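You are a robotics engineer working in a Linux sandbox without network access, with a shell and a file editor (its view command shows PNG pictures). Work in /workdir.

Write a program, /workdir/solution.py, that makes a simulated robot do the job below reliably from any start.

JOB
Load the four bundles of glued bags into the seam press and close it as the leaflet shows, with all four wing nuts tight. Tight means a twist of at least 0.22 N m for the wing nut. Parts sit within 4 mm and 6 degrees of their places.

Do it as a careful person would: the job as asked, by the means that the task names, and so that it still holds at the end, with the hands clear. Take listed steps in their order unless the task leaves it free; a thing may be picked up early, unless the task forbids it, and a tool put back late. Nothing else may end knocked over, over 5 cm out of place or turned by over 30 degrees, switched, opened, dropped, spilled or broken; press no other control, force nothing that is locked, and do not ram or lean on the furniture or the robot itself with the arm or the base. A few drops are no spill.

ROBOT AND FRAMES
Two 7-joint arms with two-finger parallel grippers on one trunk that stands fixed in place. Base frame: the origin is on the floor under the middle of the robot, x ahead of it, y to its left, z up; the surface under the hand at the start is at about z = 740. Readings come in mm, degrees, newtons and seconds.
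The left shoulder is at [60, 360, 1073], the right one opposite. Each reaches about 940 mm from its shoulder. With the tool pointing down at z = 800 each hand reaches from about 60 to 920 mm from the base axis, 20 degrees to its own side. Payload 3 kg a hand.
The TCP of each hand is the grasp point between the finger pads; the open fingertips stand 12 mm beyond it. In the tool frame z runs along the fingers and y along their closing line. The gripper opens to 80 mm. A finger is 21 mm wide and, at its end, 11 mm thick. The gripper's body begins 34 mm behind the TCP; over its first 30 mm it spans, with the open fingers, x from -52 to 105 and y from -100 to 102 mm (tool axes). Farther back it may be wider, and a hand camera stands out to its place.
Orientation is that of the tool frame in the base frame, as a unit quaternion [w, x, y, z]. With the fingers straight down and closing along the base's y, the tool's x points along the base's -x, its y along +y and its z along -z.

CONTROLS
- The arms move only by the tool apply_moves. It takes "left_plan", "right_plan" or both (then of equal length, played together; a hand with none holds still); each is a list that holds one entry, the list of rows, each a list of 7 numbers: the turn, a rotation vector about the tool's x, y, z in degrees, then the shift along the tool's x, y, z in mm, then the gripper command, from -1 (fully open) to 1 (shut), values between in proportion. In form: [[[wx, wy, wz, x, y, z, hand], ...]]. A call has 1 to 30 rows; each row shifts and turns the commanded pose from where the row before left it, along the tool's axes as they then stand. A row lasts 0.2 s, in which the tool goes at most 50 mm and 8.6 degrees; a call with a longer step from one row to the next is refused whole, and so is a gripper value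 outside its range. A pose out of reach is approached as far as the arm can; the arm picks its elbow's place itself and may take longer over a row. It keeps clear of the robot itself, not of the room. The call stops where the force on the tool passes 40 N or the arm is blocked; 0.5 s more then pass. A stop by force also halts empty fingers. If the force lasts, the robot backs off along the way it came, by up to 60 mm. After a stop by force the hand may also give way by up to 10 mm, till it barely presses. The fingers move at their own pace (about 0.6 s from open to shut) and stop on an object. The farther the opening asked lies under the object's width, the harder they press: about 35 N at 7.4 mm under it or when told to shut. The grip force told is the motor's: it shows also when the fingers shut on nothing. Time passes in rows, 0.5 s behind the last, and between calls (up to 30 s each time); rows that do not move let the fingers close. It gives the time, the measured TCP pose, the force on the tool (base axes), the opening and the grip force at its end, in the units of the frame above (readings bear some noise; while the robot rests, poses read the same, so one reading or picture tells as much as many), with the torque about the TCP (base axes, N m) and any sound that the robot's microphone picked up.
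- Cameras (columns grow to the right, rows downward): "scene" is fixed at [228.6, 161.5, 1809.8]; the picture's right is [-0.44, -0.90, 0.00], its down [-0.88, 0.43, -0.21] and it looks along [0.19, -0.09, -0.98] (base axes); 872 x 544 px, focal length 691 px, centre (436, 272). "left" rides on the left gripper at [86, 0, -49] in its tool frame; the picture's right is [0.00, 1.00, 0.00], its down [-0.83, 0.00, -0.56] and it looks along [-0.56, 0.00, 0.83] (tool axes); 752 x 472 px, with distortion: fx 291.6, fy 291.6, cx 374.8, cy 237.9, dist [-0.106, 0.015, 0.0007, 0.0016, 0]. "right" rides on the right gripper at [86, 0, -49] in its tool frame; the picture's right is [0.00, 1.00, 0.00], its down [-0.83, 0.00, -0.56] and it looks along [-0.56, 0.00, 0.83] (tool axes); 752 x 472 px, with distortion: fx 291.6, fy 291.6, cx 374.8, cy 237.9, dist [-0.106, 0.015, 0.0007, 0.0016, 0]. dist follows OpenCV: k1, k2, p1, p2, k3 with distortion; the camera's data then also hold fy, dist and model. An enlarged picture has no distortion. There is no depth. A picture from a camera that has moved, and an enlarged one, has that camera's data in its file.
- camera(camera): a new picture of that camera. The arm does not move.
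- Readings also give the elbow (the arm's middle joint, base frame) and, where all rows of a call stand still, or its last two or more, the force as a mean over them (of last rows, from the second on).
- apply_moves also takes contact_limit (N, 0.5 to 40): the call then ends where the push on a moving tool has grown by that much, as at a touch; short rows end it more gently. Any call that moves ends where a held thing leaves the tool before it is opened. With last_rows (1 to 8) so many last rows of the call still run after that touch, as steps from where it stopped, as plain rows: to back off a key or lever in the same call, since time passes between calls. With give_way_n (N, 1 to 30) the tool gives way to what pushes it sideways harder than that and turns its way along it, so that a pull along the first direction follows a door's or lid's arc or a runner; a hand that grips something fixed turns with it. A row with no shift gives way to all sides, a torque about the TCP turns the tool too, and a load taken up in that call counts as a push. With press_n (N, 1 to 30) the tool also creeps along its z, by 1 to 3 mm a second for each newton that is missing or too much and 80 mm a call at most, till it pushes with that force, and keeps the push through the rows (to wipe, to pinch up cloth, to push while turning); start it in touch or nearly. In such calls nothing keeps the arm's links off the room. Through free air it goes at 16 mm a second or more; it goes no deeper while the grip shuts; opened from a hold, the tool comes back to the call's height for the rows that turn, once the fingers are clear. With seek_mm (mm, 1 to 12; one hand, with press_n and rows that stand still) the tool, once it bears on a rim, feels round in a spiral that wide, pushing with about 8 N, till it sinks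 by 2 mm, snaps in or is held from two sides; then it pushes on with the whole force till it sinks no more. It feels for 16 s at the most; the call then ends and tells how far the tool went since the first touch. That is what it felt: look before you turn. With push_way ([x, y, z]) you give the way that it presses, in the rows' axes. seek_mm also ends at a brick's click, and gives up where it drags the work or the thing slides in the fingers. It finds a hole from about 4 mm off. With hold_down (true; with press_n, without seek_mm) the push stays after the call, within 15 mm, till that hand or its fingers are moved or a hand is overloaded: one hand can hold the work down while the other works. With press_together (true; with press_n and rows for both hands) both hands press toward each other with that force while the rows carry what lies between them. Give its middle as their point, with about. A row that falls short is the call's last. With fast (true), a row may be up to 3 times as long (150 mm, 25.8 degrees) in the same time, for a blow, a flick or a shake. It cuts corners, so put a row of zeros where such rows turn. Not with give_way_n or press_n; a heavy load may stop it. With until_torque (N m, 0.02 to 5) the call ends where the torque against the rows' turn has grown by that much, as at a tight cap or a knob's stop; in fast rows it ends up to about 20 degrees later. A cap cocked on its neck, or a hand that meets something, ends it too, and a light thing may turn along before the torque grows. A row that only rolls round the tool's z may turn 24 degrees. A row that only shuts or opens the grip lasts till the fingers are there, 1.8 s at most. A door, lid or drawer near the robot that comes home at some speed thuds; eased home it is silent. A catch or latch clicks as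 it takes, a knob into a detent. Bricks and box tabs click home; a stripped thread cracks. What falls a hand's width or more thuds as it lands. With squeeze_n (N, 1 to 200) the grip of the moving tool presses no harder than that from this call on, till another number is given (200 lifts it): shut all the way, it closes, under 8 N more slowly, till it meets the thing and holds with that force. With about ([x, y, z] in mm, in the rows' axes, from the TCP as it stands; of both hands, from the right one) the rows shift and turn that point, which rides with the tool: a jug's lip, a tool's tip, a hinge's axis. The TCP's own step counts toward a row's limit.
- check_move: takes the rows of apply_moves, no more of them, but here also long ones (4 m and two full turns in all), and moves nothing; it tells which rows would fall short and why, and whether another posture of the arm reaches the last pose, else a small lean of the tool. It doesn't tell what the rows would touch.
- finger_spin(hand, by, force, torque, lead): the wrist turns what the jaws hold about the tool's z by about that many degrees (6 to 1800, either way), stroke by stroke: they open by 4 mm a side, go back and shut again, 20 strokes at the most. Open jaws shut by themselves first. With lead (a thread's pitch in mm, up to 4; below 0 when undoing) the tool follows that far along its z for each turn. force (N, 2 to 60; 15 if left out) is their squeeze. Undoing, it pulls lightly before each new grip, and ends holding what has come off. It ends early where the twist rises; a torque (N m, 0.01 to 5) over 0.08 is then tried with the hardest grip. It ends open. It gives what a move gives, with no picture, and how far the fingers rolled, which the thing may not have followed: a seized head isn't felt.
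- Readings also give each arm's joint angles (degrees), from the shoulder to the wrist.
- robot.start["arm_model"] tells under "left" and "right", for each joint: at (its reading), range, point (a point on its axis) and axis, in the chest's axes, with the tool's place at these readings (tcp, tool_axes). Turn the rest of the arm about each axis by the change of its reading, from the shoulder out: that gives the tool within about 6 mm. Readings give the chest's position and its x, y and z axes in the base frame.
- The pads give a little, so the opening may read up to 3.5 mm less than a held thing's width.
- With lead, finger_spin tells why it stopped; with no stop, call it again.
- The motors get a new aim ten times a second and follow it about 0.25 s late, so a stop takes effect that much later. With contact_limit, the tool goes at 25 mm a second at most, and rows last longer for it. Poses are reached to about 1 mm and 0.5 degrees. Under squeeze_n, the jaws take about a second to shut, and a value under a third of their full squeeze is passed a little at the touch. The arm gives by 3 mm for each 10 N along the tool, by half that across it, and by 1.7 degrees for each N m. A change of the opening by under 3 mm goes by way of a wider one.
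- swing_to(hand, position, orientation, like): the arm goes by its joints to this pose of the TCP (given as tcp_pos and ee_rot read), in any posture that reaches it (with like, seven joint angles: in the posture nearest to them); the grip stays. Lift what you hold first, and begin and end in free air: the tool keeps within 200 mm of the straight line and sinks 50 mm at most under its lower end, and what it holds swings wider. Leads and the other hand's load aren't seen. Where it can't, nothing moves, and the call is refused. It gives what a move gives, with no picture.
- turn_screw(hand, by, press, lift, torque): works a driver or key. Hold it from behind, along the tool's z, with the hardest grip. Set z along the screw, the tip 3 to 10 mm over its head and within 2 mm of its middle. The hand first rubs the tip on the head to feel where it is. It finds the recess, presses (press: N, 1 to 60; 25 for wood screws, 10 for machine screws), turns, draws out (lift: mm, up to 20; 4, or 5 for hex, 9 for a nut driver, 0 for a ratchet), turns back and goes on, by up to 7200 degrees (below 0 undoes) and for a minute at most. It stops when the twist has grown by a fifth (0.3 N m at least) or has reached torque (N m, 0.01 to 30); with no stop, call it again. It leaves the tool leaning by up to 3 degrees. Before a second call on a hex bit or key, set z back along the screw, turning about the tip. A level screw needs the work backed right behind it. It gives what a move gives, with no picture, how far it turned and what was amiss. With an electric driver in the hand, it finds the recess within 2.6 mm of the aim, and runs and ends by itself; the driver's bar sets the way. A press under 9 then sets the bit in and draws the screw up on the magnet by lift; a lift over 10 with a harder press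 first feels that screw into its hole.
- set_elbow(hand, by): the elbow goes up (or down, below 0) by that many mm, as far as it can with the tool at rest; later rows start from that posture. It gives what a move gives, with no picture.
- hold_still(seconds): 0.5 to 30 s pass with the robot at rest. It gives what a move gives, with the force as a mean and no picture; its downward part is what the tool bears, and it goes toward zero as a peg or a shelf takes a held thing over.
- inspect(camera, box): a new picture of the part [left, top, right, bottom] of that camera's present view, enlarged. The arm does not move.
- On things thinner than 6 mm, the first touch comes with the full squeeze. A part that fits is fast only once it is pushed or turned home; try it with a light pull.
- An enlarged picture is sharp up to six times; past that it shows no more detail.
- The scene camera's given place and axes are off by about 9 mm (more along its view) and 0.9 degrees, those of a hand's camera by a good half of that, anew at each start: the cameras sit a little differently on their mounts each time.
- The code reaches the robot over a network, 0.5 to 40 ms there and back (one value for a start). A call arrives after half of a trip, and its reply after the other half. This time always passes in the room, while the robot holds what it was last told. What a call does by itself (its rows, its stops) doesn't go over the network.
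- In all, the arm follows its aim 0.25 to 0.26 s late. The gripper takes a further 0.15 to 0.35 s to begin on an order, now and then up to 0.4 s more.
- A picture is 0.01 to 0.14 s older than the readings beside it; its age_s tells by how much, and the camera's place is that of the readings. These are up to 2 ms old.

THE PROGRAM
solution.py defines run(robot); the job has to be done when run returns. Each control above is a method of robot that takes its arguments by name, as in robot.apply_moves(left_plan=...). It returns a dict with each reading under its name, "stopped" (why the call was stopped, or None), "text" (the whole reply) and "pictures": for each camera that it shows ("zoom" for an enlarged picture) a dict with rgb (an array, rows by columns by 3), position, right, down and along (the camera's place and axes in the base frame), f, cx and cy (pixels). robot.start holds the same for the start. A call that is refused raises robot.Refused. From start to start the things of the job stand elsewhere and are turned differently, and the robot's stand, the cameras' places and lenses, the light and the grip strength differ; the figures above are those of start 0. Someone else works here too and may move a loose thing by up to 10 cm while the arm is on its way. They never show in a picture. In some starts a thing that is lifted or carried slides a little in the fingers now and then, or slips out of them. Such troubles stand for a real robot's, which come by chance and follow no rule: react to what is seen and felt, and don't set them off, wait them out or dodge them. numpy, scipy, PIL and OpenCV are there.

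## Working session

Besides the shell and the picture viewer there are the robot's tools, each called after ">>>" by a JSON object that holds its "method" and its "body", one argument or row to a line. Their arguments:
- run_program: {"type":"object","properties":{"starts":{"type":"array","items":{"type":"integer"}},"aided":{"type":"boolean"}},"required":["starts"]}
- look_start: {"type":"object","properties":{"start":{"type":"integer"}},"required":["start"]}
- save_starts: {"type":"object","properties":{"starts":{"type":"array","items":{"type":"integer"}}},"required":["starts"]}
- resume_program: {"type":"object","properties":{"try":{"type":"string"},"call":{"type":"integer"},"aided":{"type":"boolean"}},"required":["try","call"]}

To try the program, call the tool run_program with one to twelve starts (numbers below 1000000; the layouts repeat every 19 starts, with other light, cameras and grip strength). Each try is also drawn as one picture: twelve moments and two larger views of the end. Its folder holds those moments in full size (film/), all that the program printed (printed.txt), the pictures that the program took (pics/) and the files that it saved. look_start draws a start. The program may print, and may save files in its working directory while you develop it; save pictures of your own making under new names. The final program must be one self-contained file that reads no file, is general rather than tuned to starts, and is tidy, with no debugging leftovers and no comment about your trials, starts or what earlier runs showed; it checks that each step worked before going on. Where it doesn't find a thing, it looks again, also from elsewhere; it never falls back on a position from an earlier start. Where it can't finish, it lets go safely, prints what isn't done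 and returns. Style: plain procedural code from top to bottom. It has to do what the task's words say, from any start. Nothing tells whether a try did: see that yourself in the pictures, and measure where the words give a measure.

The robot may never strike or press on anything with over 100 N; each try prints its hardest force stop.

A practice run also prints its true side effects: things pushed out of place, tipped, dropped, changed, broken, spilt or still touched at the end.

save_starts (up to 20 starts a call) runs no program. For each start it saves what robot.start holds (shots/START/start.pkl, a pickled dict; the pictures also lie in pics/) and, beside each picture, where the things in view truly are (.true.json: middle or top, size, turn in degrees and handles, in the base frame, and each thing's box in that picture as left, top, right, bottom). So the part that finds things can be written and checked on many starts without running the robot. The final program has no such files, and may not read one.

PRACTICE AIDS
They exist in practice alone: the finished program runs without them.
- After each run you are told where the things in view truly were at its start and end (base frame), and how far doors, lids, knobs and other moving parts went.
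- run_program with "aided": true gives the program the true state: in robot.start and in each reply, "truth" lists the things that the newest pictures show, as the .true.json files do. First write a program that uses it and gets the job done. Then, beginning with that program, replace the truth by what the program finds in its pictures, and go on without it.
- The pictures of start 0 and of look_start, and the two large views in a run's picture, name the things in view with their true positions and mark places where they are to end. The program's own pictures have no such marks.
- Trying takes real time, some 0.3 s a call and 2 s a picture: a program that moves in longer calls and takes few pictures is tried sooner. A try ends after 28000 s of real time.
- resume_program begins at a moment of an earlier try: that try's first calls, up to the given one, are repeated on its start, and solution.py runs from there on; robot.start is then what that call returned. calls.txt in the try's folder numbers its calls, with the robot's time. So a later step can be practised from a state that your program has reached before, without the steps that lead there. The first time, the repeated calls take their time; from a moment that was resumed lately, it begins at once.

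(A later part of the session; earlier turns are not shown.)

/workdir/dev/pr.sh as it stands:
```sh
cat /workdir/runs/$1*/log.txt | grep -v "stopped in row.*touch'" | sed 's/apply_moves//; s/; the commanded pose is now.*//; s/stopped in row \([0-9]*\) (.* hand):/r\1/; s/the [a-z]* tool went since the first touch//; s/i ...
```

>>> {"method": "run_program", "body": {
  "starts": [102,103,104,105,106,107,108,109,110,111,112,113]
}}

```text
start 102: the program ran to its end; ended at 1874 s after 954 calls; force stops 0; side effects: none; picture: runs/057_start102/film.png
truly, at the start (base frame, mm): press bed middle [375.0, -56.0, 794.0], turned 92.0 degrees; glued sleeve bundle middle [300.0, -286.0, 749.0], turned -91.0 degrees; glued sleeve bundle middle [403.0, -298.0, 749.0], turned -97.0 degrees; thin middle board middle [342.0, 316.0, 748.0], turned -91.0 degrees; glued sleeve bundle middle [493.0, -302.0, 749.0], turned -96.0 degrees; glued sleeve bundle middle [594.0, -291.0, 749.0], turned -93.0 degrees; green top board middle [561.0, 314.0, 756.0], turned -93.0 degrees; clamp bar middle [514.0, -67.0, 746.0], turned -7.0 degrees; clamp bar middle [569.0, -14.0, 746.0], turned 4.0 degrees; thick washer middle [629.0, -56.0, 744.0], turned -106.0 degrees; thick washer middle [581.0, -151.0, 744.0], turned -62.0 degrees; thick washer middle [263.0, -91.0, 744.0], turned 4.0 degrees; thick washer middle [651.0, -108.0, 744.0], turned -165.0 degrees; wing nut middle [595.0, 124.0, 751.0], turned 57.0 degrees; wing nut middle [671.0, -244.0, 751.0], turned -63.0 degrees; wing nut middle [765.0, -261.0, 751.0], turned -16.0 degrees
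truly, at the end (base frame, mm): press bed middle [372.0, -54.0, 794.0], turned 93.0 degrees; thin middle board middle [372.0, -54.0, 790.0], turned -88.0 degrees; green top board middle [372.0, -54.0, 822.0], turned -87.0 degrees; clamp bar middle [377.0, -154.0, 824.0], turned -87.0 degrees; clamp bar middle [368.0, 46.0, 824.0], turned -87.0 degrees; thick washer middle [321.0, -156.0, 834.0], turned -127.0 degrees; thick washer middle [432.0, -151.0, 834.0], turned -53.0 degrees; thick washer middle [312.0, 43.0, 834.0], turned -41.0 degrees; thick washer middle [424.0, 48.0, 834.0], turned -132.0 degrees; wing nut middle [312.0, 44.0, 850.0], turned 121.0 degrees; wing nut middle [320.0, -156.0, 850.0], turned 133.0 degrees; wing nut middle [423.0, 49.0, 850.0], turned 165.0 degrees; wing nut middle [432.0, -151.0, 850.0], turned 134.0 degrees
The clamp bar is not where it was seen; looking again.
real 2455 MB 239 cpu 118
The press is loaded and closed, and all four wing nuts are tight.

start 103: the program ran to its end; ended at 1786 s after 892 calls; force stops 0; side effects: none; picture: runs/057_start103/film.png
truly, at the start (base frame, mm): press bed middle [397.0, -9.0, 794.0], turned -88.0 degrees; glued sleeve bundle middle [316.0, -251.0, 749.0], turned -97.0 degrees; glued sleeve bundle middle [414.0, -244.0, 749.0], turned -93.0 degrees; thin middle board middle [357.0, 277.0, 748.0], turned -84.0 degrees; glued sleeve bundle middle [529.0, -288.0, 749.0], turned -85.0 degrees; glued sleeve bundle middle [681.0, -360.0, 749.0], turned -100.0 degrees; green top board middle [546.0, 288.0, 756.0], turned -91.0 degrees; clamp bar middle [513.0, -10.0, 746.0], turned 0.0 degrees; clamp bar middle [278.0, -67.0, 746.0], turned -2.0 degrees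; thick washer middle [641.0, 120.0, 744.0], turned -133.0 degrees; thick washer middle [276.0, 98.0, 744.0], turned -30.0 degrees; thick washer middle [669.0, 15.0, 744.0], turned 123.0 degrees; thick washer middle [567.0, -127.0, 744.0], turned 73.0 degrees; wing nut middle [664.0, 275.0, 751.0], turned 17.0 degrees; wing nut middle [618.0, -39.0, 751.0], turned -102.0 degrees; wing nut middle [582.0, 82.0, 751.0], turned 33.0 degrees
truly, at the end (base frame, mm): press bed middle [394.0, -8.0, 794.0], turned -90.0 degrees; thin middle board middle [394.0, -8.0, 790.0], turned -89.0 degrees; green top board middle [395.0, -8.0, 822.0], turned -89.0 degrees; clamp bar middle [396.0, -108.0, 824.0], turned -89.0 degrees; clamp bar middle [393.0, 92.0, 824.0], turned -89.0 degrees; thick washer middle [451.0, -107.0, 834.0], turned -155.0 degrees; thick washer middle [449.0, 92.0, 834.0], turned -8.0 degrees; thick washer middle [339.0, -108.0, 835.0], turned 139.0 degrees; thick washer middle [338.0, 91.0, 835.0], turned 79.0 degrees; wing nut middle [449.0, 92.0, 849.0], turned -12.0 degrees; wing nut middle [451.0, -108.0, 849.0], turned -176.0 degrees; wing nut middle [339.0, -109.0, 850.0], turned -45.0 degrees; wing nut middle [337.0, 91.0, 850.0], turned 58.0 degrees
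The washer is not where it was seen; looking again.
real 2546 MB 239 cpu 107
The press is loaded and closed, and all four wing nuts are tight.

start 104: the program ran to its end; ended at 1785 s after 923 calls; force stops 0; side effects: none; picture: runs/057_start104/film.png
truly, at the start (base frame, mm): press bed middle [383.0, 12.0, 794.0], turned 83.0 degrees; glued sleeve bundle middle [307.0, -375.0, 749.0], turned -69.0 degrees; glued sleeve bundle middle [410.0, -285.0, 749.0], turned -90.0 degrees; thin middle board middle [360.0, 327.0, 748.0], turned -97.0 degrees; glued sleeve bundle middle [521.0, -317.0, 749.0], turned -92.0 degrees; glued sleeve bundle middle [635.0, -343.0, 749.0], turned 105.0 degrees; green top board middle [638.0, 348.0, 756.0], turned 175.0 degrees; clamp bar middle [515.0, -57.0, 746.0], turned 0.0 degrees; clamp bar middle [581.0, -6.0, 746.0], turned 10.0 degrees; thick washer middle [610.0, -215.0, 744.0], turned -39.0 degrees; thick washer middle [501.0, 206.0, 744.0], turned 166.0 degrees; thick washer middle [309.0, -243.0, 744.0], turned 145.0 degrees; thick washer middle [487.0, -198.0, 744.0], turned 130.0 degrees; wing nut middle [600.0, 136.0, 751.0], turned 145.0 degrees; wing nut middle [654.0, 7.0, 751.0], turned -17.0 degrees; wing nut middle [575.0, -169.0, 751.0], turned -165.0 degrees
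truly, at the end (base frame, mm): press bed middle [380.0, 10.0, 794.0], turned 82.0 degrees; thin middle board middle [381.0, 11.0, 790.0], turned -98.0 degrees; green top board middle [381.0, 11.0, 822.0], turned 82.0 degrees; clamp bar middle [367.0, -88.0, 824.0], turned 82.0 degrees; clamp bar middle [394.0, 110.0, 824.0], turned 82.0 degrees; thick washer middle [311.0, -80.0, 834.0], turned -31.0 degrees; thick washer middle [339.0, 117.0, 834.0], turned 166.0 degrees; thick washer middle [422.0, -95.0, 834.0], turned 145.0 degrees; thick washer middle [449.0, 101.0, 834.0], turned 133.0 degrees; wing nut middle [339.0, 117.0, 850.0], turned 1.0 degrees; wing nut middle [310.0, -81.0, 850.0], turned 51.0 degrees; wing nut middle [421.0, -96.0, 850.0], turned -130.0 degrees; wing nut middle [450.0, 102.0, 850.0], turned 175.0 degrees
The bundle met something on its way; looking again.
The bundle is out of reach for this grip; looking again.
real 2436 MB 240 cpu 108
The press is loaded and closed, and all four wing nuts are tight.

start 105: the program ran to its end; ended at 1851 s after 924 calls; force stops 0; side effects: none; picture: runs/057_start105/film.png
truly, at the start (base frame, mm): press bed middle [393.0, -4.0, 794.0], turned -92.0 degrees; glued sleeve bundle middle [323.0, -263.0, 749.0], turned -93.0 degrees; glued sleeve bundle middle [422.0, -325.0, 749.0], turned -87.0 degrees; thin middle board middle [381.0, 311.0, 748.0], turned -90.0 degrees; glued sleeve bundle middle [500.0, -282.0, 749.0], turned -89.0 degrees; glued sleeve bundle middle [724.0, -347.0, 749.0], turned 64.0 degrees; green top board middle [561.0, 316.0, 756.0], turned 95.0 degrees; clamp bar middle [523.0, 0.0, 746.0], turned -1.0 degrees; clamp bar middle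 [569.0, -36.0, 746.0], turned -2.0 degrees; thick washer middle [271.0, 118.0, 744.0], turned -177.0 degrees; thick washer middle [629.0, 48.0, 744.0], turned -142.0 degrees; thick washer middle [399.0, -191.0, 744.0], turned 17.0 degrees; thick washer middle [524.0, -116.0, 744.0], turned 88.0 degrees; wing nut middle [606.0, 107.0, 751.0], turned -137.0 degrees; wing nut middle [633.0, 0.0, 751.0], turned 159.0 degrees; wing nut middle [598.0, -198.0, 751.0], turned 125.0 degrees
truly, at the end (base frame, mm): press bed middle [390.0, -6.0, 794.0], turned -90.0 degrees; thin middle board middle [391.0, -5.0, 790.0], turned -90.0 degrees; green top board middle [389.0, -5.0, 821.0], turned 90.0 degrees; clamp bar middle [391.0, -105.0, 823.0], turned -90.0 degrees; clamp bar middle [391.0, 95.0, 823.0], turned 90.0 degrees; thick washer middle [334.0, 95.0, 834.0], turned 176.0 degrees; thick washer middle [334.0, -105.0, 834.0], turned -136.0 degrees; thick washer middle [446.0, 95.0, 834.0], turned 22.0 degrees; thick washer middle [447.0, -105.0, 834.0], turned 78.0 degrees; wing nut middle [334.0, -106.0, 850.0], turned -176.0 degrees; wing nut middle [446.0, 94.0, 850.0], turned 167.0 degrees; wing nut middle [446.0, -106.0, 849.0], turned 167.0 degrees; wing nut middle [334.0, 94.0, 850.0], turned 115.0 degrees
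real 2546 MB 240 cpu 104
The press is loaded and closed, and all four wing nuts are tight.

start 106: the program ran to its end; ended at 1908 s after 996 calls; force stops 0; side effects: none; picture: runs/057_start106/film.png
truly, at the start (base frame, mm): press bed middle [421.0, 129.0, 794.0], turned -90.0 degrees; glued sleeve bundle middle [355.0, -132.0, 749.0], turned -98.0 degrees; glued sleeve bundle middle [462.0, -266.0, 749.0], turned 88.0 degrees; thin middle board middle [412.0, 434.0, 748.0], turned -92.0 degrees; glued sleeve bundle middle [548.0, -128.0, 749.0], turned -87.0 degrees; glued sleeve bundle middle [636.0, -232.0, 749.0], turned 92.0 degrees; green top board middle [596.0, 434.0, 756.0], turned -89.0 degrees; clamp bar middle [551.0, 127.0, 746.0], turned -6.0 degrees; clamp bar middle [622.0, 103.0, 746.0], turned -15.0 degrees; thick washer middle [599.0, 271.0, 744.0], turned 42.0 degrees; thick washer middle [538.0, 276.0, 744.0], turned 129.0 degrees; thick washer middle [712.0, -27.0, 744.0], turned -101.0 degrees; thick washer middle [473.0, -98.0, 744.0], turned -170.0 degrees; wing nut middle [707.0, 244.0, 751.0], turned -160.0 degrees; wing nut middle [653.0, 249.0, 751.0], turned 86.0 degrees; wing nut middle [698.0, 86.0, 751.0], turned 46.0 degrees
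truly, at the end (base frame, mm): press bed middle [417.0, 131.0, 794.0], turned -91.0 degrees; thin middle board middle [418.0, 132.0, 790.0], turned -91.0 degrees; green top board middle [418.0, 130.0, 822.0], turned -91.0 degrees; clamp bar middle [420.0, 231.0, 824.0], turned 88.0 degrees; clamp bar middle [415.0, 33.0, 824.0], turned -91.0 degrees; thick washer middle [364.0, 232.0, 834.0], turned 36.0 degrees; thick washer middle [475.0, 230.0, 834.0], turned 154.0 degrees; thick washer middle [359.0, 33.0, 834.0], turned -85.0 degrees; thick washer middle [471.0, 31.0, 834.0], turned -162.0 degrees; wing nut middle [363.0, 233.0, 850.0], turned -59.0 degrees; wing nut middle [475.0, 230.0, 850.0], turned 142.0 degrees; wing nut middle [358.0, 33.0, 850.0], turned 64.0 degrees; wing nut middle [470.0, 30.0, 850.0], turned -96.0 degrees
The clamp bar slipped out of the fingers; looking again.
The wing nut is not where it was seen; looking again.
The wing nut slipped out of the fingers; looking again.
The wing nut slipped out of the fingers; looking again.
real 2595 MB 239 cpu 158
The press is loaded and closed, and all four wing nuts are tight.

start 107: the program ran to its end; ended at 1926 s after 966 calls; force stops 0; side effects: none; picture: runs/057_start107/film.png
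truly, at the start (base frame, mm): press bed middle [446.0, 43.0, 794.0], turned -90.0 degrees; glued sleeve bundle middle [352.0, -196.0, 749.0], turned -89.0 degrees; glued sleeve bundle middle [466.0, -219.0, 749.0], turned -91.0 degrees; thin middle board middle [412.0, 316.0, 748.0], turned -86.0 degrees; glued sleeve bundle middle [544.0, -198.0, 749.0], turned -91.0 degrees; glued sleeve bundle middle [676.0, -165.0, 749.0], turned -177.0 degrees; green top board middle [620.0, 402.0, 756.0], turned -80.0 degrees; clamp bar middle [567.0, 95.0, 746.0], turned 8.0 degrees; clamp bar middle [622.0, 134.0, 746.0], turned 3.0 degrees; thick washer middle [335.0, 95.0, 744.0], turned -98.0 degrees; thick washer middle [698.0, 65.0, 744.0], turned 54.0 degrees; thick washer middle [652.0, -273.0, 744.0], turned -7.0 degrees; thick washer middle [643.0, -28.0, 744.0], turned -93.0 degrees; wing nut middle [657.0, -79.0, 751.0], turned 11.0 degrees; wing nut middle [686.0, 213.0, 751.0], turned -58.0 degrees; wing nut middle [732.0, -292.0, 751.0], turned -78.0 degrees
truly, at the end (base frame, mm): press bed middle [443.0, 43.0, 794.0], turned -91.0 degrees; thin middle board middle [444.0, 43.0, 790.0], turned -91.0 degrees; green top board middle [444.0, 43.0, 821.0], turned -91.0 degrees; clamp bar middle [446.0, 143.0, 823.0], turned 89.0 degrees; clamp bar middle [442.0, -56.0, 823.0], turned -91.0 degrees; thick washer middle [500.0, 142.0, 833.0], turned -164.0 degrees; thick washer middle [386.0, -56.0, 834.0], turned 13.0 degrees; thick washer middle [497.0, -57.0, 833.0], turned -11.0 degrees; thick washer middle [389.0, 144.0, 834.0], turned -90.0 degrees; wing nut middle [498.0, -58.0, 849.0], turned -62.0 degrees; wing nut middle [501.0, 142.0, 849.0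], turned -14.0 degrees; wing nut middle [386.0, -57.0, 849.0], turned -61.0 degrees; wing nut middle [389.0, 143.0, 850.0], turned -56.0 degrees
The washer does not lie at its place; looking again.
real 2658 MB 239 cpu 140
The press is loaded and closed, and all four wing nuts are tight.

start 108: the program ran to its end; ended at 1931 s after 966 calls; force stops 0; side effects: none; picture: runs/057_start108/film.png
truly, at the start (base frame, mm): press bed middle [356.0, -50.0, 794.0], turned -90.0 degrees; glued sleeve bundle middle [321.0, -297.0, 749.0], turned -91.0 degrees; glued sleeve bundle middle [429.0, -283.0, 749.0], turned -94.0 degrees; thin middle board middle [357.0, 309.0, 748.0], turned -88.0 degrees; glued sleeve bundle middle [507.0, -266.0, 749.0], turned 90.0 degrees; glued sleeve bundle middle [706.0, -327.0, 749.0], turned 148.0 degrees; green top board middle [546.0, 354.0, 756.0], turned -85.0 degrees; clamp bar middle [477.0, 15.0, 746.0], turned -6.0 degrees; clamp bar middle [548.0, 44.0, 746.0], turned 12.0 degrees; thick washer middle [326.0, 127.0, 744.0], turned 74.0 degrees; thick washer middle [495.0, 177.0, 744.0], turned -67.0 degrees; thick washer middle [536.0, -85.0, 744.0], turned -176.0 degrees; thick washer middle [562.0, -301.0, 744.0], turned 93.0 degrees; wing nut middle [648.0, 74.0, 751.0], turned -119.0 degrees; wing nut middle [414.0, 138.0, 751.0], turned 66.0 degrees; wing nut middle [552.0, -148.0, 751.0], turned -61.0 degrees
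truly, at the end (base frame, mm): press bed middle [353.0, -50.0, 794.0], turned -91.0 degrees; glued sleeve bundle middle [315.0, -50.0, 797.0], turned -91.0 degrees; thin middle board middle [353.0, -51.0, 790.0], turned -90.0 degrees; glued sleeve bundle middle [390.0, -51.0, 797.0], turned 90.0 degrees; green top board middle [354.0, -49.0, 822.0], turned -91.0 degrees; clamp bar middle [354.0, 50.0, 824.0], turned -91.0 degrees; clamp bar middle [352.0, -149.0, 824.0], turned -91.0 degrees; thick washer middle [299.0, 51.0, 834.0], turned 68.0 degrees; thick washer middle [408.0, -150.0, 834.0], turned -70.0 degrees; thick washer middle [296.0, -149.0, 834.0], turned -173.0 degrees; thick washer middle [411.0, 49.0, 834.0], turned 87.0 degrees; wing nut middle [296.0, -149.0, 850.0], turned -40.0 degrees; wing nut middle [411.0, 49.0, 850.0], turned -168.0 degrees; wing nut middle [408.0, -151.0, 850.0], turned 54.0 degrees; wing nut middle [299.0, 51.0, 850.0], turned -14.0 degrees
The clamp bar is not where it was seen; looking again.
real 2569 MB 241 cpu 115
The press is loaded and closed, and all four wing nuts are tight.

start 109: the program ran to its end; ended at 2042 s after 1000 calls; force stops 0; side effects: none; picture: runs/057_start109/film.png
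truly, at the start (base frame, mm): press bed middle [383.0, 40.0, 794.0], turned -90.0 degrees; glued sleeve bundle middle [313.0, -238.0, 749.0], turned -91.0 degrees; glued sleeve bundle middle [397.0, -254.0, 749.0], turned -87.0 degrees; thin middle board middle [370.0, 314.0, 748.0], turned -86.0 degrees; glued sleeve bundle middle [497.0, -358.0, 749.0], turned -109.0 degrees; glued sleeve bundle middle [642.0, -317.0, 749.0], turned -111.0 degrees; green top board middle [617.0, 415.0, 756.0], turned 95.0 degrees; clamp bar middle [514.0, 17.0, 746.0], turned 11.0 degrees; clamp bar middle [599.0, 28.0, 746.0], turned -23.0 degrees; thick washer middle [550.0, -136.0, 744.0], turned -40.0 degrees; thick washer middle [270.0, 107.0, 744.0], turned -149.0 degrees; thick washer middle [275.0, -128.0, 744.0], turned -119.0 degrees; thick washer middle [453.0, -129.0, 744.0], turned -81.0 degrees; wing nut middle [617.0, 178.0, 751.0], turned -52.0 degrees; wing nut middle [553.0, 193.0, 751.0], turned -25.0 degrees; wing nut middle [679.0, 35.0, 751.0], turned -125.0 degrees
truly, at the end (base frame, mm): press bed middle [380.0, 40.0, 794.0], turned -91.0 degrees; thin middle board middle [381.0, 40.0, 790.0], turned -91.0 degrees; green top board middle [381.0, 40.0, 821.0], turned 89.0 degrees; clamp bar middle [378.0, -59.0, 823.0], turned 89.0 degrees; clamp bar middle [383.0, 140.0, 823.0], turned 89.0 degrees; thick washer middle [439.0, 139.0, 834.0], turned -22.0 degrees; thick washer middle [434.0, -61.0, 833.0], turned -148.0 degrees; thick washer middle [327.0, 142.0, 834.0], turned -115.0 degrees; thick washer middle [322.0, -58.0, 834.0], turned -79.0 degrees; wing nut middle [433.0, -62.0, 849.0], turned -63.0 degrees; wing nut middle [326.0, 141.0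, 850.0], turned 101.0 degrees; wing nut middle [321.0, -59.0, 849.0], turned 110.0 degrees; wing nut middle [438.0, 138.0, 849.0], turned 168.0 degrees
real 2854 MB 240 cpu 109
The press is loaded and closed, and all four wing nuts are tight.

start 110: the program ran to its end; ended at 2099 s after 1034 calls; force stops 0; side effects: none; picture: runs/057_start110/film.png
truly, at the start (base frame, mm): press bed middle [371.0, 55.0, 794.0], turned -92.0 degrees; glued sleeve bundle middle [336.0, -234.0, 749.0], turned -88.0 degrees; glued sleeve bundle middle [410.0, -235.0, 749.0], turned -90.0 degrees; thin middle board middle [361.0, 378.0, 748.0], turned -92.0 degrees; glued sleeve bundle middle [484.0, -268.0, 749.0], turned -91.0 degrees; glued sleeve bundle middle [636.0, -310.0, 749.0], turned -144.0 degrees; green top board middle [540.0, 321.0, 756.0], turned -90.0 degrees; clamp bar middle [520.0, -50.0, 746.0], turned -175.0 degrees; clamp bar middle [584.0, 25.0, 746.0], turned 7.0 degrees; thick washer middle [632.0, 90.0, 744.0], turned -93.0 degrees; thick washer middle [536.0, 135.0, 744.0], turned 18.0 degrees; thick washer middle [328.0, -122.0, 744.0], turned -100.0 degrees; thick washer middle [417.0, -124.0, 744.0], turned -68.0 degrees; wing nut middle [667.0, 153.0, 751.0], turned -90.0 degrees; wing nut middle [648.0, -84.0, 751.0], turned 54.0 degrees; wing nut middle [656.0, -202.0, 751.0], turned 145.0 degrees
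truly, at the end (base frame, mm): press bed middle [368.0, 54.0, 794.0], turned -93.0 degrees; thin middle board middle [368.0, 55.0, 790.0], turned -93.0 degrees; green top board middle [368.0, 55.0, 821.0], turned -93.0 degrees; clamp bar middle [363.0, -45.0, 823.0], turned 87.0 degrees; clamp bar middle [373.0, 153.0, 823.0], turned 87.0 degrees; thick washer middle [306.0, -42.0, 834.0], turned -102.0 degrees; thick washer middle [318.0, 156.0, 834.0], turned 10.0 degrees; thick washer middle [429.0, 150.0, 834.0], turned -135.0 degrees; thick washer middle [418.0, -48.0, 833.0], turned -76.0 degrees; wing nut middle [418.0, -49.0, 849.0], turned 137.0 degrees; wing nut middle [306.0, -43.0, 850.0], turned 44.0 degrees; wing nut middle [430.0, 150.0, 849.0], turned -117.0 degrees; wing nut middle [318.0, 157.0, 850.0], turned -51.0 degrees
The middle board is not where it was seen; looking again.
real 2735 MB 239 cpu 115
The press is loaded and closed, and all four wing nuts are tight.

start 111: the program ran to its end; ended at 1910 s after 941 calls; force stops 0; side effects: none; picture: runs/057_start111/film.png
truly, at the start (base frame, mm): press bed middle [375.0, 17.0, 794.0], turned -92.0 degrees; glued sleeve bundle middle [332.0, -309.0, 749.0], turned 93.0 degrees; glued sleeve bundle middle [438.0, -315.0, 749.0], turned -91.0 degrees; thin middle board middle [369.0, 315.0, 748.0], turned -88.0 degrees; glued sleeve bundle middle [514.0, -361.0, 749.0], turned 92.0 degrees; glued sleeve bundle middle [661.0, -381.0, 749.0], turned -142.0 degrees; green top board middle [569.0, 312.0, 756.0], turned -84.0 degrees; clamp bar middle [493.0, 75.0, 746.0], turned 179.0 degrees; clamp bar middle [564.0, 39.0, 746.0], turned -3.0 degrees;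 thick washer middle [621.0, 109.0, 744.0], turned -11.0 degrees; thick washer middle [655.0, 64.0, 744.0], turned -173.0 degrees; thick washer middle [429.0, -152.0, 744.0], turned -100.0 degrees; thick washer middle [506.0, -88.0, 744.0], turned 47.0 degrees; wing nut middle [601.0, 161.0, 751.0], turned -4.0 degrees; wing nut middle [584.0, -115.0, 751.0], turned -48.0 degrees; wing nut middle [522.0, -220.0, 751.0], turned 28.0 degrees
truly, at the end (base frame, mm): press bed middle [370.0, 17.0, 794.0], turned -92.0 degrees; glued sleeve bundle middle [332.0, 20.0, 796.0], turned -93.0 degrees; thin middle board middle [370.0, 18.0, 790.0], turned -93.0 degrees; green top board middle [371.0, 17.0, 821.0], turned -93.0 degrees; clamp bar middle [367.0, -83.0, 823.0], turned -93.0 degrees; clamp bar middle [376.0, 117.0, 823.0], turned 88.0 degrees; thick washer middle [320.0, 120.0, 834.0], turned -9.0 degrees; thick washer middle [310.0, -80.0, 834.0], turned 173.0 degrees; thick washer middle [422.0, -84.0, 834.0], turned -109.0 degrees; thick washer middle [431.0, 115.0, 834.0], turned 34.0 degrees; wing nut middle [422.0, -85.0, 849.0], turned -20.0 degrees; wing nut middle [310.0, -80.0, 849.0], turned -11.0 degrees; wing nut middle [319.0, 119.0, 850.0], turned 128.0 degrees; wing nut middle [431.0, 115.0, 849.0], turned 173.0 degrees
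The bundle is not where it was seen; looking again.
real 2609 MB 239 cpu 115
The press is loaded and closed, and all four wing nuts are tight.

start 112: the program ran to its end; ended at 1919 s after 947 calls; force stops 0; side effects: none; picture: runs/057_start112/film.png
truly, at the start (base frame, mm): press bed middle [299.0, -2.0, 794.0], turned -90.0 degrees; glued sleeve bundle middle [258.0, -321.0, 749.0], turned -94.0 degrees; glued sleeve bundle middle [344.0, -336.0, 749.0], turned -86.0 degrees; thin middle board middle [316.0, 286.0, 748.0], turned -91.0 degrees; glued sleeve bundle middle [435.0, -248.0, 749.0], turned -94.0 degrees; glued sleeve bundle middle [531.0, -290.0, 749.0], turned -98.0 degrees; green top board middle [495.0, 283.0, 756.0], turned -90.0 degrees; clamp bar middle [464.0, -42.0, 746.0], turned 1.0 degrees; clamp bar middle [411.0, -25.0, 746.0], turned 1.0 degrees; thick washer middle [549.0, 66.0, 744.0], turned 55.0 degrees; thick washer middle [434.0, 115.0, 744.0], turned -129.0 degrees; thick washer middle [570.0, -405.0, 744.0], turned 170.0 degrees; thick washer middle [627.0, -228.0, 744.0], turned 152.0 degrees; wing nut middle [538.0, 17.0, 751.0], turned 13.0 degrees; wing nut middle [569.0, 121.0, 751.0], turned 21.0 degrees; wing nut middle [539.0, -44.0, 751.0], turned -62.0 degrees
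truly, at the end (base frame, mm): press bed middle [296.0, -4.0, 794.0], turned -91.0 degrees; thin middle board middle [297.0, -3.0, 790.0], turned -91.0 degrees; green top board middle [297.0, -3.0, 821.0], turned -91.0 degrees; clamp bar middle [299.0, 96.0, 823.0], turned 89.0 degrees; clamp bar middle [294.0, -103.0, 823.0], turned -91.0 degrees; thick washer middle [355.0, 95.0, 834.0], turned 74.0 degrees; thick washer middle [238.0, -102.0, 834.0], turned -130.0 degrees; thick washer middle [243.0, 98.0, 834.0], turned 166.0 degrees; thick washer middle [350.0, -104.0, 834.0], turned 151.0 degrees; wing nut middle [242.0, 97.0, 850.0], turned -135.0 degrees; wing nut middle [238.0, -103.0, 849.0], turned -140.0 degrees; wing nut middle [350.0, -105.0, 849.0], turned 5.0 degrees; wing nut middle [354.0, 95.0, 849.0], turned 40.0 degrees
The clamp bar is not where it was seen; looking again.
real 2734 MB 240 cpu 108
The press is loaded and closed, and all four wing nuts are tight.

start 113: the program ran to its end; ended at 1827 s after 913 calls; force stops 0; side effects: none; picture: runs/057_start113/film.png
truly, at the start (base frame, mm): press bed middle [371.0, -27.0, 794.0], turned 103.0 degrees; glued sleeve bundle middle [324.0, -269.0, 749.0], turned -95.0 degrees; glued sleeve bundle middle [421.0, -394.0, 749.0], turned -91.0 degrees; thin middle board middle [370.0, 287.0, 748.0], turned -87.0 degrees; glued sleeve bundle middle [507.0, -276.0, 749.0], turned -93.0 degrees; glued sleeve bundle middle [584.0, -285.0, 749.0], turned -90.0 degrees; green top board middle [554.0, 294.0, 756.0], turned -85.0 degrees; clamp bar middle [517.0, -6.0, 746.0], turned 173.0 degrees; clamp bar middle [574.0, -31.0, 746.0], turned -6.0 degrees; thick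 washer middle [517.0, 135.0, 744.0], turned -100.0 degrees; thick washer middle [664.0, -72.0, 744.0], turned -73.0 degrees; thick washer middle [567.0, -152.0, 744.0], turned 72.0 degrees; thick washer middle [526.0, -145.0, 744.0], turned 180.0 degrees; wing nut middle [637.0, 99.0, 751.0], turned 142.0 degrees; wing nut middle [371.0, 138.0, 751.0], turned 8.0 degrees; wing nut middle [567.0, 124.0, 751.0], turned -54.0 degrees
truly, at the end (base frame, mm): press bed middle [368.0, -28.0, 794.0], turned 102.0 degrees; thin middle board middle [368.0, -29.0, 790.0], turned -78.0 degrees; green top board middle [369.0, -28.0, 822.0], turned -78.0 degrees; clamp bar middle [388.0, -126.0, 824.0], turned -78.0 degrees; clamp bar middle [346.0, 70.0, 824.0], turned -78.0 degrees; thick washer middle [333.0, -137.0, 834.0], turned -96.0 degrees; thick washer middle [402.0, 81.0, 834.0], turned -41.0 degrees; thick washer middle [292.0, 59.0, 834.0], turned 74.0 degrees; thick washer middle [443.0, -114.0, 834.0], turned 178.0 degrees; wing nut middle [293.0, 58.0, 850.0], turned -131.0 degrees; wing nut middle [402.0, 81.0, 850.0], turned -101.0 degrees; wing nut middle [443.0, -115.0, 850.0], turned 42.0 degrees; wing nut middle [333.0, -138.0, 850.0], turned -136.0 degrees
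The clamp bar is not where it was seen; looking again.
real 2550 MB 240 cpu 105
The press is loaded and closed, and all four wing nuts are tight.
```

```bash
cd /workdir/dev; bash pr.sh 057_start104 170 | head -90
```

```text
[6 8s] spot bed [0.94] [380.07 5.23 743.33] 0.4
[9 13s] cal [ 0.1 -2.3 1.52 -0.03 0.07 -0.05] 0.95
[12 16s] cal [ 3.23 1.04 -0.57 -0.08 0.05 -0.32] 0.95
[15 21s] cal [ 9.31 2.67 0.1 0.12 0.06 -0.29] 0.95
[18 24s] cal [11.11 -1.04 -0.52 0.22 -0.04 -0.18] 0.95
[21 28s] cal [ 6.43 2.11 1.78 0.1 -0.06 -0.15] 0.92
[21 28s] mount left [ 4.81 1.32 4.73 0.04 0.01 0.18 383.85 11.71 739.8 82.73] 0.79
[26 39s] cal [-0.88 1.93 2.22 -0.11 -0.01 -0. ] 0.98
[29 43s] cal [-1.58 3.05 2.31 -0.11 -0.1 0.02] 0.94
[32 47s] cal [-1.63 0.88 2.13 -0. -0.1 -0.12] 0.97
[35 51s] cal [ 0.44 -1.91 1.48 0.07 -0.12 0.01] 0.97
[38 55s] cal [-0.81 0.72 2.37 -0.15 -0.23 -0.08] 0.95
[38 55s] mount right [ 0.39 2.03 2.7 0.17 0.07 -0.06 383. 11.72 739.97 82.8 ] 0.43
[44 64s] press left [ 1.96 0.9 -0.82 0.09 0.03 -0.06] 0.87
[47 64s] spot leaflet [1.0] [716.45 -13.03 741.05] 59.91
[48 64s] spot top board [1.0] [637.53 348.16 741.31] 0.26
[49 64s] spot middle board [1.0] [359.38 328.15 738.38] 0.51
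[50 64s] spot clamp bar [1.0] [514.32 -56.14 738.33] 0.02
[51 64s] spot clamp bar [1.0] [580.26 -4.2 738.87] 0.06
[52 64s] spot wing nut [0.94, 0.45] [ 573.48 -167.16 740.24] 0.77
[53 64s] spot wing nut [0.91, 0.37] [ 651.7 -142.89 740.49] 0.31
[54 64s] spot wing nut [0.97, 0.35] [652.53 8.18 740.12] 0.3
[55 64s] spot wing nut [0.87, 0.43] [599.38 136.95 739.94] 0.63
[56 64s] spot washer [0.95, 0.08] [500.74 207.74 739.21] 0.19
[57 64s] spot washer [0.3, 0.25] [438.03 115.26 846.92] 0.33
[58 64s] spot washer [0.27, 0.29] [422.23 -72.19 847.78] 0.04
[59 64s] spot washer [0.19, 0.16] [355.19 124.51 846.12] 0.16
[60 64s] spot washer [0.27, 0.25] [421.92 -73.46 846.1 ] 0.19
[61 64s] spot washer [0.29, 0.25] [438.13 115.57 846.6 ] 0.06
[62 64s] spot washer [0.12, 0.15] [450.54 540.41 740.05] 0.2
[63 64s] spot washer [0.18, 0.13] [443.51 540.18 740.03] 0.01
[63 64s] survey left {'bundle': 4, 'washer': 3} 0
[69 83s] spot bundle [1.0] [ 409.85 -283.82 739.27] 0.07
[70 83s] spot bundle [1.0] [ 520.46 -316.11 738.91] 0.13
[71 83s] spot bundle [1.0] [ 306.69 -373.79 739.28] 0.11
[72 83s] spot bundle [1.0] [ 634.98 -341.9 739.67] 0.34
[73 83s] spot washer [1.0, 0.11] [ 309.45 -241.42 739.41] 0.19
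[74 83s] spot washer [0.99] [ 610.45 -214.37 739.61] 0.46
[75 83s] spot washer [0.99, 0.13] [ 487.26 -197.01 739.92] 0.46
[75 83s] survey right {} 0
[75 83s] STEP 0
[75 83s] SHIFT to [ 516. -119.74 754.5 ] 0.0 part lean 0.0
[75 83s] FETCH clamp bar right [515.95 -56.17 738.28] rel [24. 0. 14.5] 8.69 0.0 open 32.4 cost 0.38
[81 101s] press right [-0.54 -0.98 0.69 0.13 0.09 0.1 ] 0.94
[81 101s] fit right clamp bar [-0.08 0.23 -0.08 -0. 0.01 0.13] 0.82
[81 101s] fit right clamp bar [-0.32 0.29 0.24 -0. -0.01 0.14] 1.0
[81 101s] gap 7.11
[83 107s] fit right clamp bar [ 1.34 0.47 1.1 0. -0.04 -0.07] 0.88
[85 112s] opening 23.4 [-1. -0.1 0.2 -0.01 0.04 0.03]
[90 125s] left 4.8
[93 129s] FETCH bundle left [ 409.85 -283.82 739.27] rel [38. -0. 24.] 14.8 0.0 open 65 cost 0.66
[100 141s] fit left bundle [-2.54 -1.06 1.22 0. 0.04 -0.04] 1.0
[100 141s] gap 25.75
[102 146s] fit left bundle [ 0.8 0.11 -1.25 -0. -0.01 -0.04] 1.0
[104 152s] opening 54.2 [-0.8 0.1 0.3 0.02 0.06 0.04]
[108 160s] in hand [-0.79 -0.48 0.03 0.01 0.14 -0.26] 0.97
[108 160s] fit left bed [-1.5 -0.65 0.71 0. -0.02 -0.18] 0.9
[111 165s] left 5.13
[116 171s] fit left bed [-0.49 -0.53 -0.37 -0.03 -0.02 -0.14] 0.95
[116 171s] fit left bundle [ 0.02 -0.66 -0.11 0.09 -0.04 0.02] 0.95
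[116 171s] STEP 1
[116 171s] FETCH bundle right [ 520.46 -316.11 738.91] rel [-38. 0. 24.] 41.87 0.0 open 65 cost 0.66
[123 183s] fit right bundle [-1.38 0.73 0.76 -0.01 -0.01 -0.09] 0.99
[123 183s] gap 29.0
[125 188s] fit right bundle [ 1.39 -0.37 -0.58 -0. 0.01 0.05] 1.0
[127 193s] opening 54.0 [ 0.4 0.5 -0.1 -0.01 -0.04 -0.02]
[131 202s] in hand [ 0.52 0.11 -0.43 -0.02 0.01 0.02] 0.99
[131 202s] fit right bed [ 0.69 0.3 -0.43 -0. -0. 0.2 ] 0.82
[134 208s] left 5.59
[139 214s] fit right bed [ 0.6 -0.09 0.8 -0.03 0.08 0.17] 0.96
[139 214s] fit right bundle [ 0.38 -0.32 0.87 0.06 0.2 -0.01] 0.99
[139 214s] STEP 2
[139 214s] FETCH middle board right [360.03 329.52 738.8 ] rel [ 0. 0. 19.5] -28.99 0.0 open 26 cost 1.29
[146 224s] fit right middle board [-3.17 1. 0.29 0.02 -0.05 -0.17] 0.99
[146 224s] gap 40.59
[148 230s] fit right middle board [ 1.31 -1.47 -1.26 -0.02 -0.01 0.04] 0.93
[150 234s] opening 15.6 [ 0.6 0.4 -0.4 -0.14 0.07 0.02]
[152 237s] press left [-0.56 1.53 -0.22 -0.08 -0.1 -0.07] 0.91
[154 240s] in hand [-0.11 0.06 0.04 0.21 0.38 -0.09] 0.97
[156 242s] fit left middle board [-1.03 2.24 0.57 0.08 -0.21 0.02] 0.95
[158 246s] hop [0. 0.] False -8.1 [-0.2 0.1 -1.4 0. 0.02 0.01]
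[160 252s] left 5.2
[165 258s] fit right middle board [-0.43 0.49 0.48 -0.21 -0.02 0.03] 0.96
[165 258s] press right [-0.62 0.97 0.19 -0.01 0.06 -0.12] 0.9
[165 258s] STEP 3
[165 258s] FETCH bundle right [ 634.98 -341.9 739.67] rel [-8. 0. 24.] 58.91 0.0 open 65 cost 0.27
[172 268s] fit right bundle [-0.84 -0.76 0.93 -0.01 -0.01 -0.19] 1.0
[172 268s] gap 46.61
[174 273s] fit right bundle [ 0.46 1.58 -0.37 -0. -0. -0.03] 0.98
[176 278s] opening 53.9 [ 0.7 -0.4 -0.6 -0.03 -0.01 -0.01]
```

```bash
cd /workdir/dev; bash pr.sh 057_start107 170 | head -90
```

```text
[8 12s] spot bed [0.89] [448.55 37.33 740.47] 0.28
[11 16s] cal [ 4.81 1.1 1.35 -0.42 -0.25 -0.08] 0.93
[14 20s] cal [ 4.33 3.14 3.21 -0.48 0.19 -0.05] 0.9
[17 24s] cal [ 4.85 4.23 2.63 0.01 0.55 -0.15] 0.9
[20 28s] cal [7.42 3.29 3.03 0.32 0.14 0.17] 0.85
[23 32s] cal [ 1.77 3.91 3.5 -0.17 0.49 -0.04] 0.94
[23 32s] mount left [ 2.73 0.79 3.07 0.49 -0.15 0.33 445.73 42.96 739.76 90.31] 0.76
[28 42s] cal [-2.47 -1.15 4.72 0.47 0.02 0.06] 0.97
[31 46s] cal [-2.51 2.2 5.1 0.49 0.19 -0.04] 0.92
[34 50s] cal [-3.21 -1.6 4.59 0.11 0.45 -0.02] 0.97
[37 54s] cal [ 0.21 -3.52 3.9 -0.34 0.12 0.06] 0.96
[40 58s] cal [-1.91 -1.15 4.87 0.11 0.33 0.04] 0.97
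[40 58s] mount right [ 1.47 -2.32 3.77 -0.44 0.02 -0.03 446.94 43.09 740.62 90.36] 0.56
[46 67s] press left [-1.72 1.64 -1.26 -0.1 0.09 -0.14] 0.85
[49 67s] spot leaflet [1.0] [770.74 105.19 742.65] 60.21
[50 67s] spot top board [0.93] [620.21 398.87 740.64] 0.89
[51 67s] spot middle board [0.98] [412.32 314.36 737.74] 0.48
[52 67s] spot clamp bar [0.86] [621.63 132. 739.95] 0.2
[53 67s] spot clamp bar [0.84] [566.56 93.15 740.69] 0.1
[54 67s] spot bundle [0.19] [331.8 8.01 740.14] 0.01
[55 67s] spot bundle [0.31] [ 583.68 -156.04 740.06] 0.23
[56 67s] spot bundle [0.2] [331.96 37.05 740.56] 0.08
[57 67s] spot bundle [0.2] [331.99 87.47 740.34] 0.05
[58 67s] spot wing nut [0.89, 0.3] [655.2 -82.03 739.98] 0.42
[59 67s] spot wing nut [0.79, 0.22] [685.72 210.33 740.15] 0.82
[60 67s] spot wing nut [0.11, 0.14] [199.7 333.31 740.08] 0.4
[61 67s] spot wing nut [0.11, 0.26] [195.98 385.78 740.41] 0.11
[62 67s] spot wing nut [0.18, 0.13] [282.61 415.62 739.97] 0.14
[63 67s] spot wing nut [0.31, 0.29] [ 667.45 -137.39 739.93] 0.21
[64 67s] spot wing nut [0.22, 0.17] [220.51 226.55 739.81] 0.47
[65 67s] spot wing nut [0.84, 0.35] [735.09 -7.18 740.28] 0.83
[66 67s] spot wing nut [0.41, 0.48] [796.6 175.72 776.42] 0.37
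[67 67s] spot wing nut [0.44, 0.36] [789.81 230.57 785.81] 0.88
[68 67s] spot washer [0.88, 0.11] [642.42 -31.07 739.47] 0.61
[69 67s] spot washer [0.96, 0.08] [335.03 94.48 739.52] 0.44
[70 67s] spot washer [0.32, 0.43] [385.6 -47.58 847.8 ] 0.21
[71 67s] spot washer [0.26, 0.26] [508.89 162.78 846.46] 0.25
[72 67s] spot washer [0.37, 0.3] [385.73 -47.41 846.29] 0.08
[73 67s] spot washer [0.23, 0.21] [397.02 161.36 845.96] 0.3
[74 67s] spot washer [0.57, 0.38] [ 331.73 -122.59 739.35] 0.24
[75 67s] spot washer [0.93] [697.44 62.9 739.78] 0.59
[76 67s] spot washer [0.31, 0.25] [513.64 155.23 846.24] 0.14
[77 67s] spot washer [0.32, 0.44] [485.13 -63.89 846.2 ] 0.57
[77 67s] survey left {'bundle': 4, 'wing nut': 1, 'washer': 1} 0
[83 88s] spot clamp bar [0.98] [623.12 133.28 740.57] 0.13
[84 88s] spot bundle [1.0] [ 465.97 -218.86 741.54] 0.16
[85 88s] spot bundle [0.99] [ 351.7 -196.13 741.48] 0.18
[86 88s] spot bundle [0.99] [ 544.41 -198.81 741.44] 0.17
[87 88s] spot bundle [1.0] [ 676.14 -165.81 742.12] 0.06
[88 88s] spot wing nut [0.44, 0.43] [ 527.25 -509.55 739.49] 0.23
[89 88s] spot wing nut [0.47, 0.48] [ 404.61 -489.78 740.94] 0.52
[90 88s] spot wing nut [0.35, 0.38] [ 361.48 -504.67 738.49] 0.51
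[91 88s] spot wing nut [0.51, 0.4] [ 448.26 -496.47 740.2 ] 0.45
[92 88s] spot wing nut [0.9, 0.3] [ 732.68 -292.83 740.34] 0.42
[93 88s] spot washer [0.99] [ 652.68 -273.87 739.41] 0.65
[93 88s] survey right {} 0
[93 88s] STEP 0
[93 88s] SHIFT to [641.38 116.04 754.5 ] 0.0 part lean 0.0
[93 88s] FETCH clamp bar left [623.12 133.28 740.57] rel [-24. 0. 14.5] -17.77 0.0 open 33.0 cost 0.15
[99 104s] press left [2.2 2.01 0.16 0.06 0.06 0.07] 0.76
[99 104s] fit left clamp bar [ 2.75 1.31 0.52 0.02 0. -0.19] 0.82
[99 104s] fit left clamp bar [ 0.89 1.79 0.09 -0. -0.02 -0.17] 0.72
[99 104s] gap 9.0
[101 110s] fit left clamp bar [-0.11 -0.94 -0.63 -0. -0.01 0.21] 0.87
[103 115s] opening 23.2 [ 0.5 -0.1 0.3 0.03 -0.02 -0.03]
[107 124s] left 7.0
[110 128s] SHIFT to [527.98 260.53 754.5 ] 0.0 part lean 0.0
[110 128s] FETCH clamp bar left [566.55 95.76 741.25] rel [-60. 0. 14.5] -5.18 0.0 open 34 cost 2.7
[115 140s] press left [-0.16 -1.56 -0.08 -0.03 0. 0.24] 0.85
[115 140s] fit left clamp bar [ 0.59 1.28 0.13 -0.01 0. -0.16] 0.86
[115 140s] fit left clamp bar [ 0.77 -0.24 -0.03 0. 0. 0.18] 0.82
[115 140s] gap 9.75
[117 145s] fit left clamp bar [-0.49 -0.61 -0.37 0. -0. 0.01] 0.81
[119 150s] opening 23.3 [ 0. 1. 0.3 -0.07 -0.02 0. ]
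[123 161s] left 4.2
[126 165s] SHIFT to [660. 20. 764.23] 24.0 part lean 0.0
[126 165s] FETCH wing nut left [736.12 -6.4 740.61] rel [ 0. 0. 24.23] 49.23 24.0 open 49.02 cost 4.25
[131 173s] fit left washer [-0.25 1. -0.44 0. 0.01 0. ] 0.92
[132 173s] fit left wing nut [ 1.71 -0.17 -1.58 -0. -0.04 -1.23] 0.79
[132 173s] gap 4.85
[134 179s] fit left wing nut [-0.51 0.14 0.17 -0. 0. 0.06] 0.69
[136 184s] opening 40.8 [-0.3 -0.3 -0.7 0. -0.02 -0.01]
[141 198s] left 5.9
[144 202s] SHIFT to [600. 20. 755.92] 12.0 part lean 0.0
[144 202s] FETCH washer right [335.65 95.91 739.76] rel [ 0. 0. 15.92] 79.14 12.0 open 32 cost 1.71
[151 219s] press right [ 0.18 -0.54 0.8 -0.02 -0.07 -0.1 ] 0.97
[152 219s] fit right washer [ 1.33 0.27 -0.31 -0. -0.03 0. ] 0.99
[152 219s] gap 12.35
[154 224s] fit right washer [-0.11 -0.03 1.19 -0. -0.01 -0. ] 0.97
[156 229s] opening 20.6 [-0.1 0.1 0.3 0.01 0.02 0.02]
```

```bash
cd /workdir/dev; bash pr.sh 057_start104 200 | grep -n -i -B14 -A14 "met something\|out of reach" | cut -c1-200 | head -120
```

```text
90-[176 278s] opening 53.9 [ 0.7 -0.4 -0.6 -0.03 -0.01 -0.01]
91-[180 288s] in hand [-0.12 -0. 0.8 -0.03 0.19 0.23] 0.98
92-[180 288s] fit right middle board [ 1.93 -0.77 -0.12 0. 0.02 0.28] 0.92
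93-[183 294s] left 5.34
94-[188 300s] fit right middle board [-2.04 -0.6 -0.39 0.01 -0.01 0.07] 0.98
95-[188 300s] fit right bundle [-1.64 -0.39 -0.28 -0. 0.09 -0.06] 0.98
96-[188 300s] STEP 4
97-[188 300s] FETCH bundle left [ 306.69 -373.79 739.28] rel [50. -0. 24.] 47.57 0.0 open 65 cost 1.34
98-[191 307s] ! swing refused left [ 559.3 339.8 1229.5] [ 288.78 -327.11 963.28]
99-[195 316s] fit left bundle [-1.22 -0.51 0.58 0.01 0. -0.06] 1.0
100-[195 316s] gap 38.0
101-[197 321s] fit left bundle [-1.39 -0.09 0.39 0. -0.01 -0.15] 0.99
102-[199 326s] opening 54.0 [ 1.1 0.1 -0.5 0. 0.01 0.01]
103-[200 328s] * ['r6 the arm was blocked (arm near the other arm)
104:The bundle met something on its way; looking again.
105-[201 330s] pull 852.6 [ 1.1 0. -0.5 0.04 0.04 -0.02]
106-[202 331s] pull 858.8 [-0.6 0. -0.6 0.05 0.02 0.02]
107-[203 333s] pull 864.2 [-0.1 0.7 -1. 0.05 -0.05 0. ]
108-[204 335s] pull 870.5 [-0.2 -0.9 -0.2 0.03 0.01 0. ]
109-[205 336s] pull 876.0 [-0.2 -0.2 -0.5 0.05 0. 0.02]
110-[206 338s] pull 881.8 [-0.9 0.2 -0.4 0.03 0. 0.02]
111-[207 340s] pull 888.6 [-0.5 0.6 -0.9 0.04 0.01 -0.01]
112-[208 342s] pull 892.9 [-0.5 0.1 -0.7 0.04 0.04 0. ]
113-[209 343s] pull 900.9 [ 1.1 -0.7 -0.4 0.02 0.03 -0.03]
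114-[212 350s] left 5.3
115-[222 361s] press left [-0.43 3.11 0.11 0.2 0.13 -0.34] 0.91
116-[225 361s] spot bundle [0.99] [ 306.25 -375.07 739.88] 0.26
117-[226 361s] spot washer [0.99] [ 307.64 -243.16 740.28] 0.35
118-[227 361s] spot washer [0.95] [ 608.42 -216.48 740.02] 0.36
119-[228 361s] spot washer [0.98] [ 485.3 -198.71 740.34] 0.35
120-[228 361s] survey left {} 0
121-[233 369s] survey right {} 0
122-[233 369s] FETCH bundle left [ 310.05 -373.57 739.08] rel [38. -0. 24.] 47.15 0.0 open 65 cost 1.55
123-[235 376s] ! swing refused left [ 559.2 259.6 1229.3] [ 296.52 -338.06 963.08]
124-[238 384s] * ['r3 the arm was blocked (arm near the other arm)
125:The bundle is out of reach for this grip; looking again.
126-[244 390s] press left [0.06 0.77 1.58 0.09 0.09 0.11] 0.92
127-[247 390s] spot clamp bar [1.0] [ 538.36 -120.31 740.48] 0.35
128-[248 390s] spot bundle [0.99] [ 305.49 -375.13 741.22] 0.17
129-[249 390s] spot washer [0.43] [ 308.53 -238.76 738.45] 0.43
130-[250 390s] spot washer [0.95] [ 607.64 -216.68 739.92] 0.3
131-[251 390s] spot washer [0.98] [ 484.29 -199.25 740.45] 0.28
132-[252 390s] spot washer [0.4, 0.43] [358.97 127.53 847.18] 0.31
133-[252 390s] spot washer [0.41, 0.77, 0.68, 0.49, 0.57, 0.42] [355.25 126.69 859.45] 89.89
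134-[253 390s] spot washer [0.35, 0.3] [465.51 111.03 847.73] 0.35
135-[253 390s] spot washer [0.37, 0.61, 0.21, 0.66, 0.68, 0.68] [441.79 122.75 859.28] 89.91
136-[254 390s] spot washer [0.27, 0.33] [420.46 -76.79 848.85] 0.17
137-[254 390s] spot washer [0.3, 0.69, 0.68, 0.69, 0.28, 0.35] [423.37 -72.27 859.4 ] 89.88
138-[255 390s] spot washer [0.28, 0.29] [421.09 -74.02 849.91] 0.07
139-[255 390s] spot washer [0.29, 0.64, 0.32, 0.57, 0.33, 0.31] [441.16 -75.21 861.07] 89.83
```

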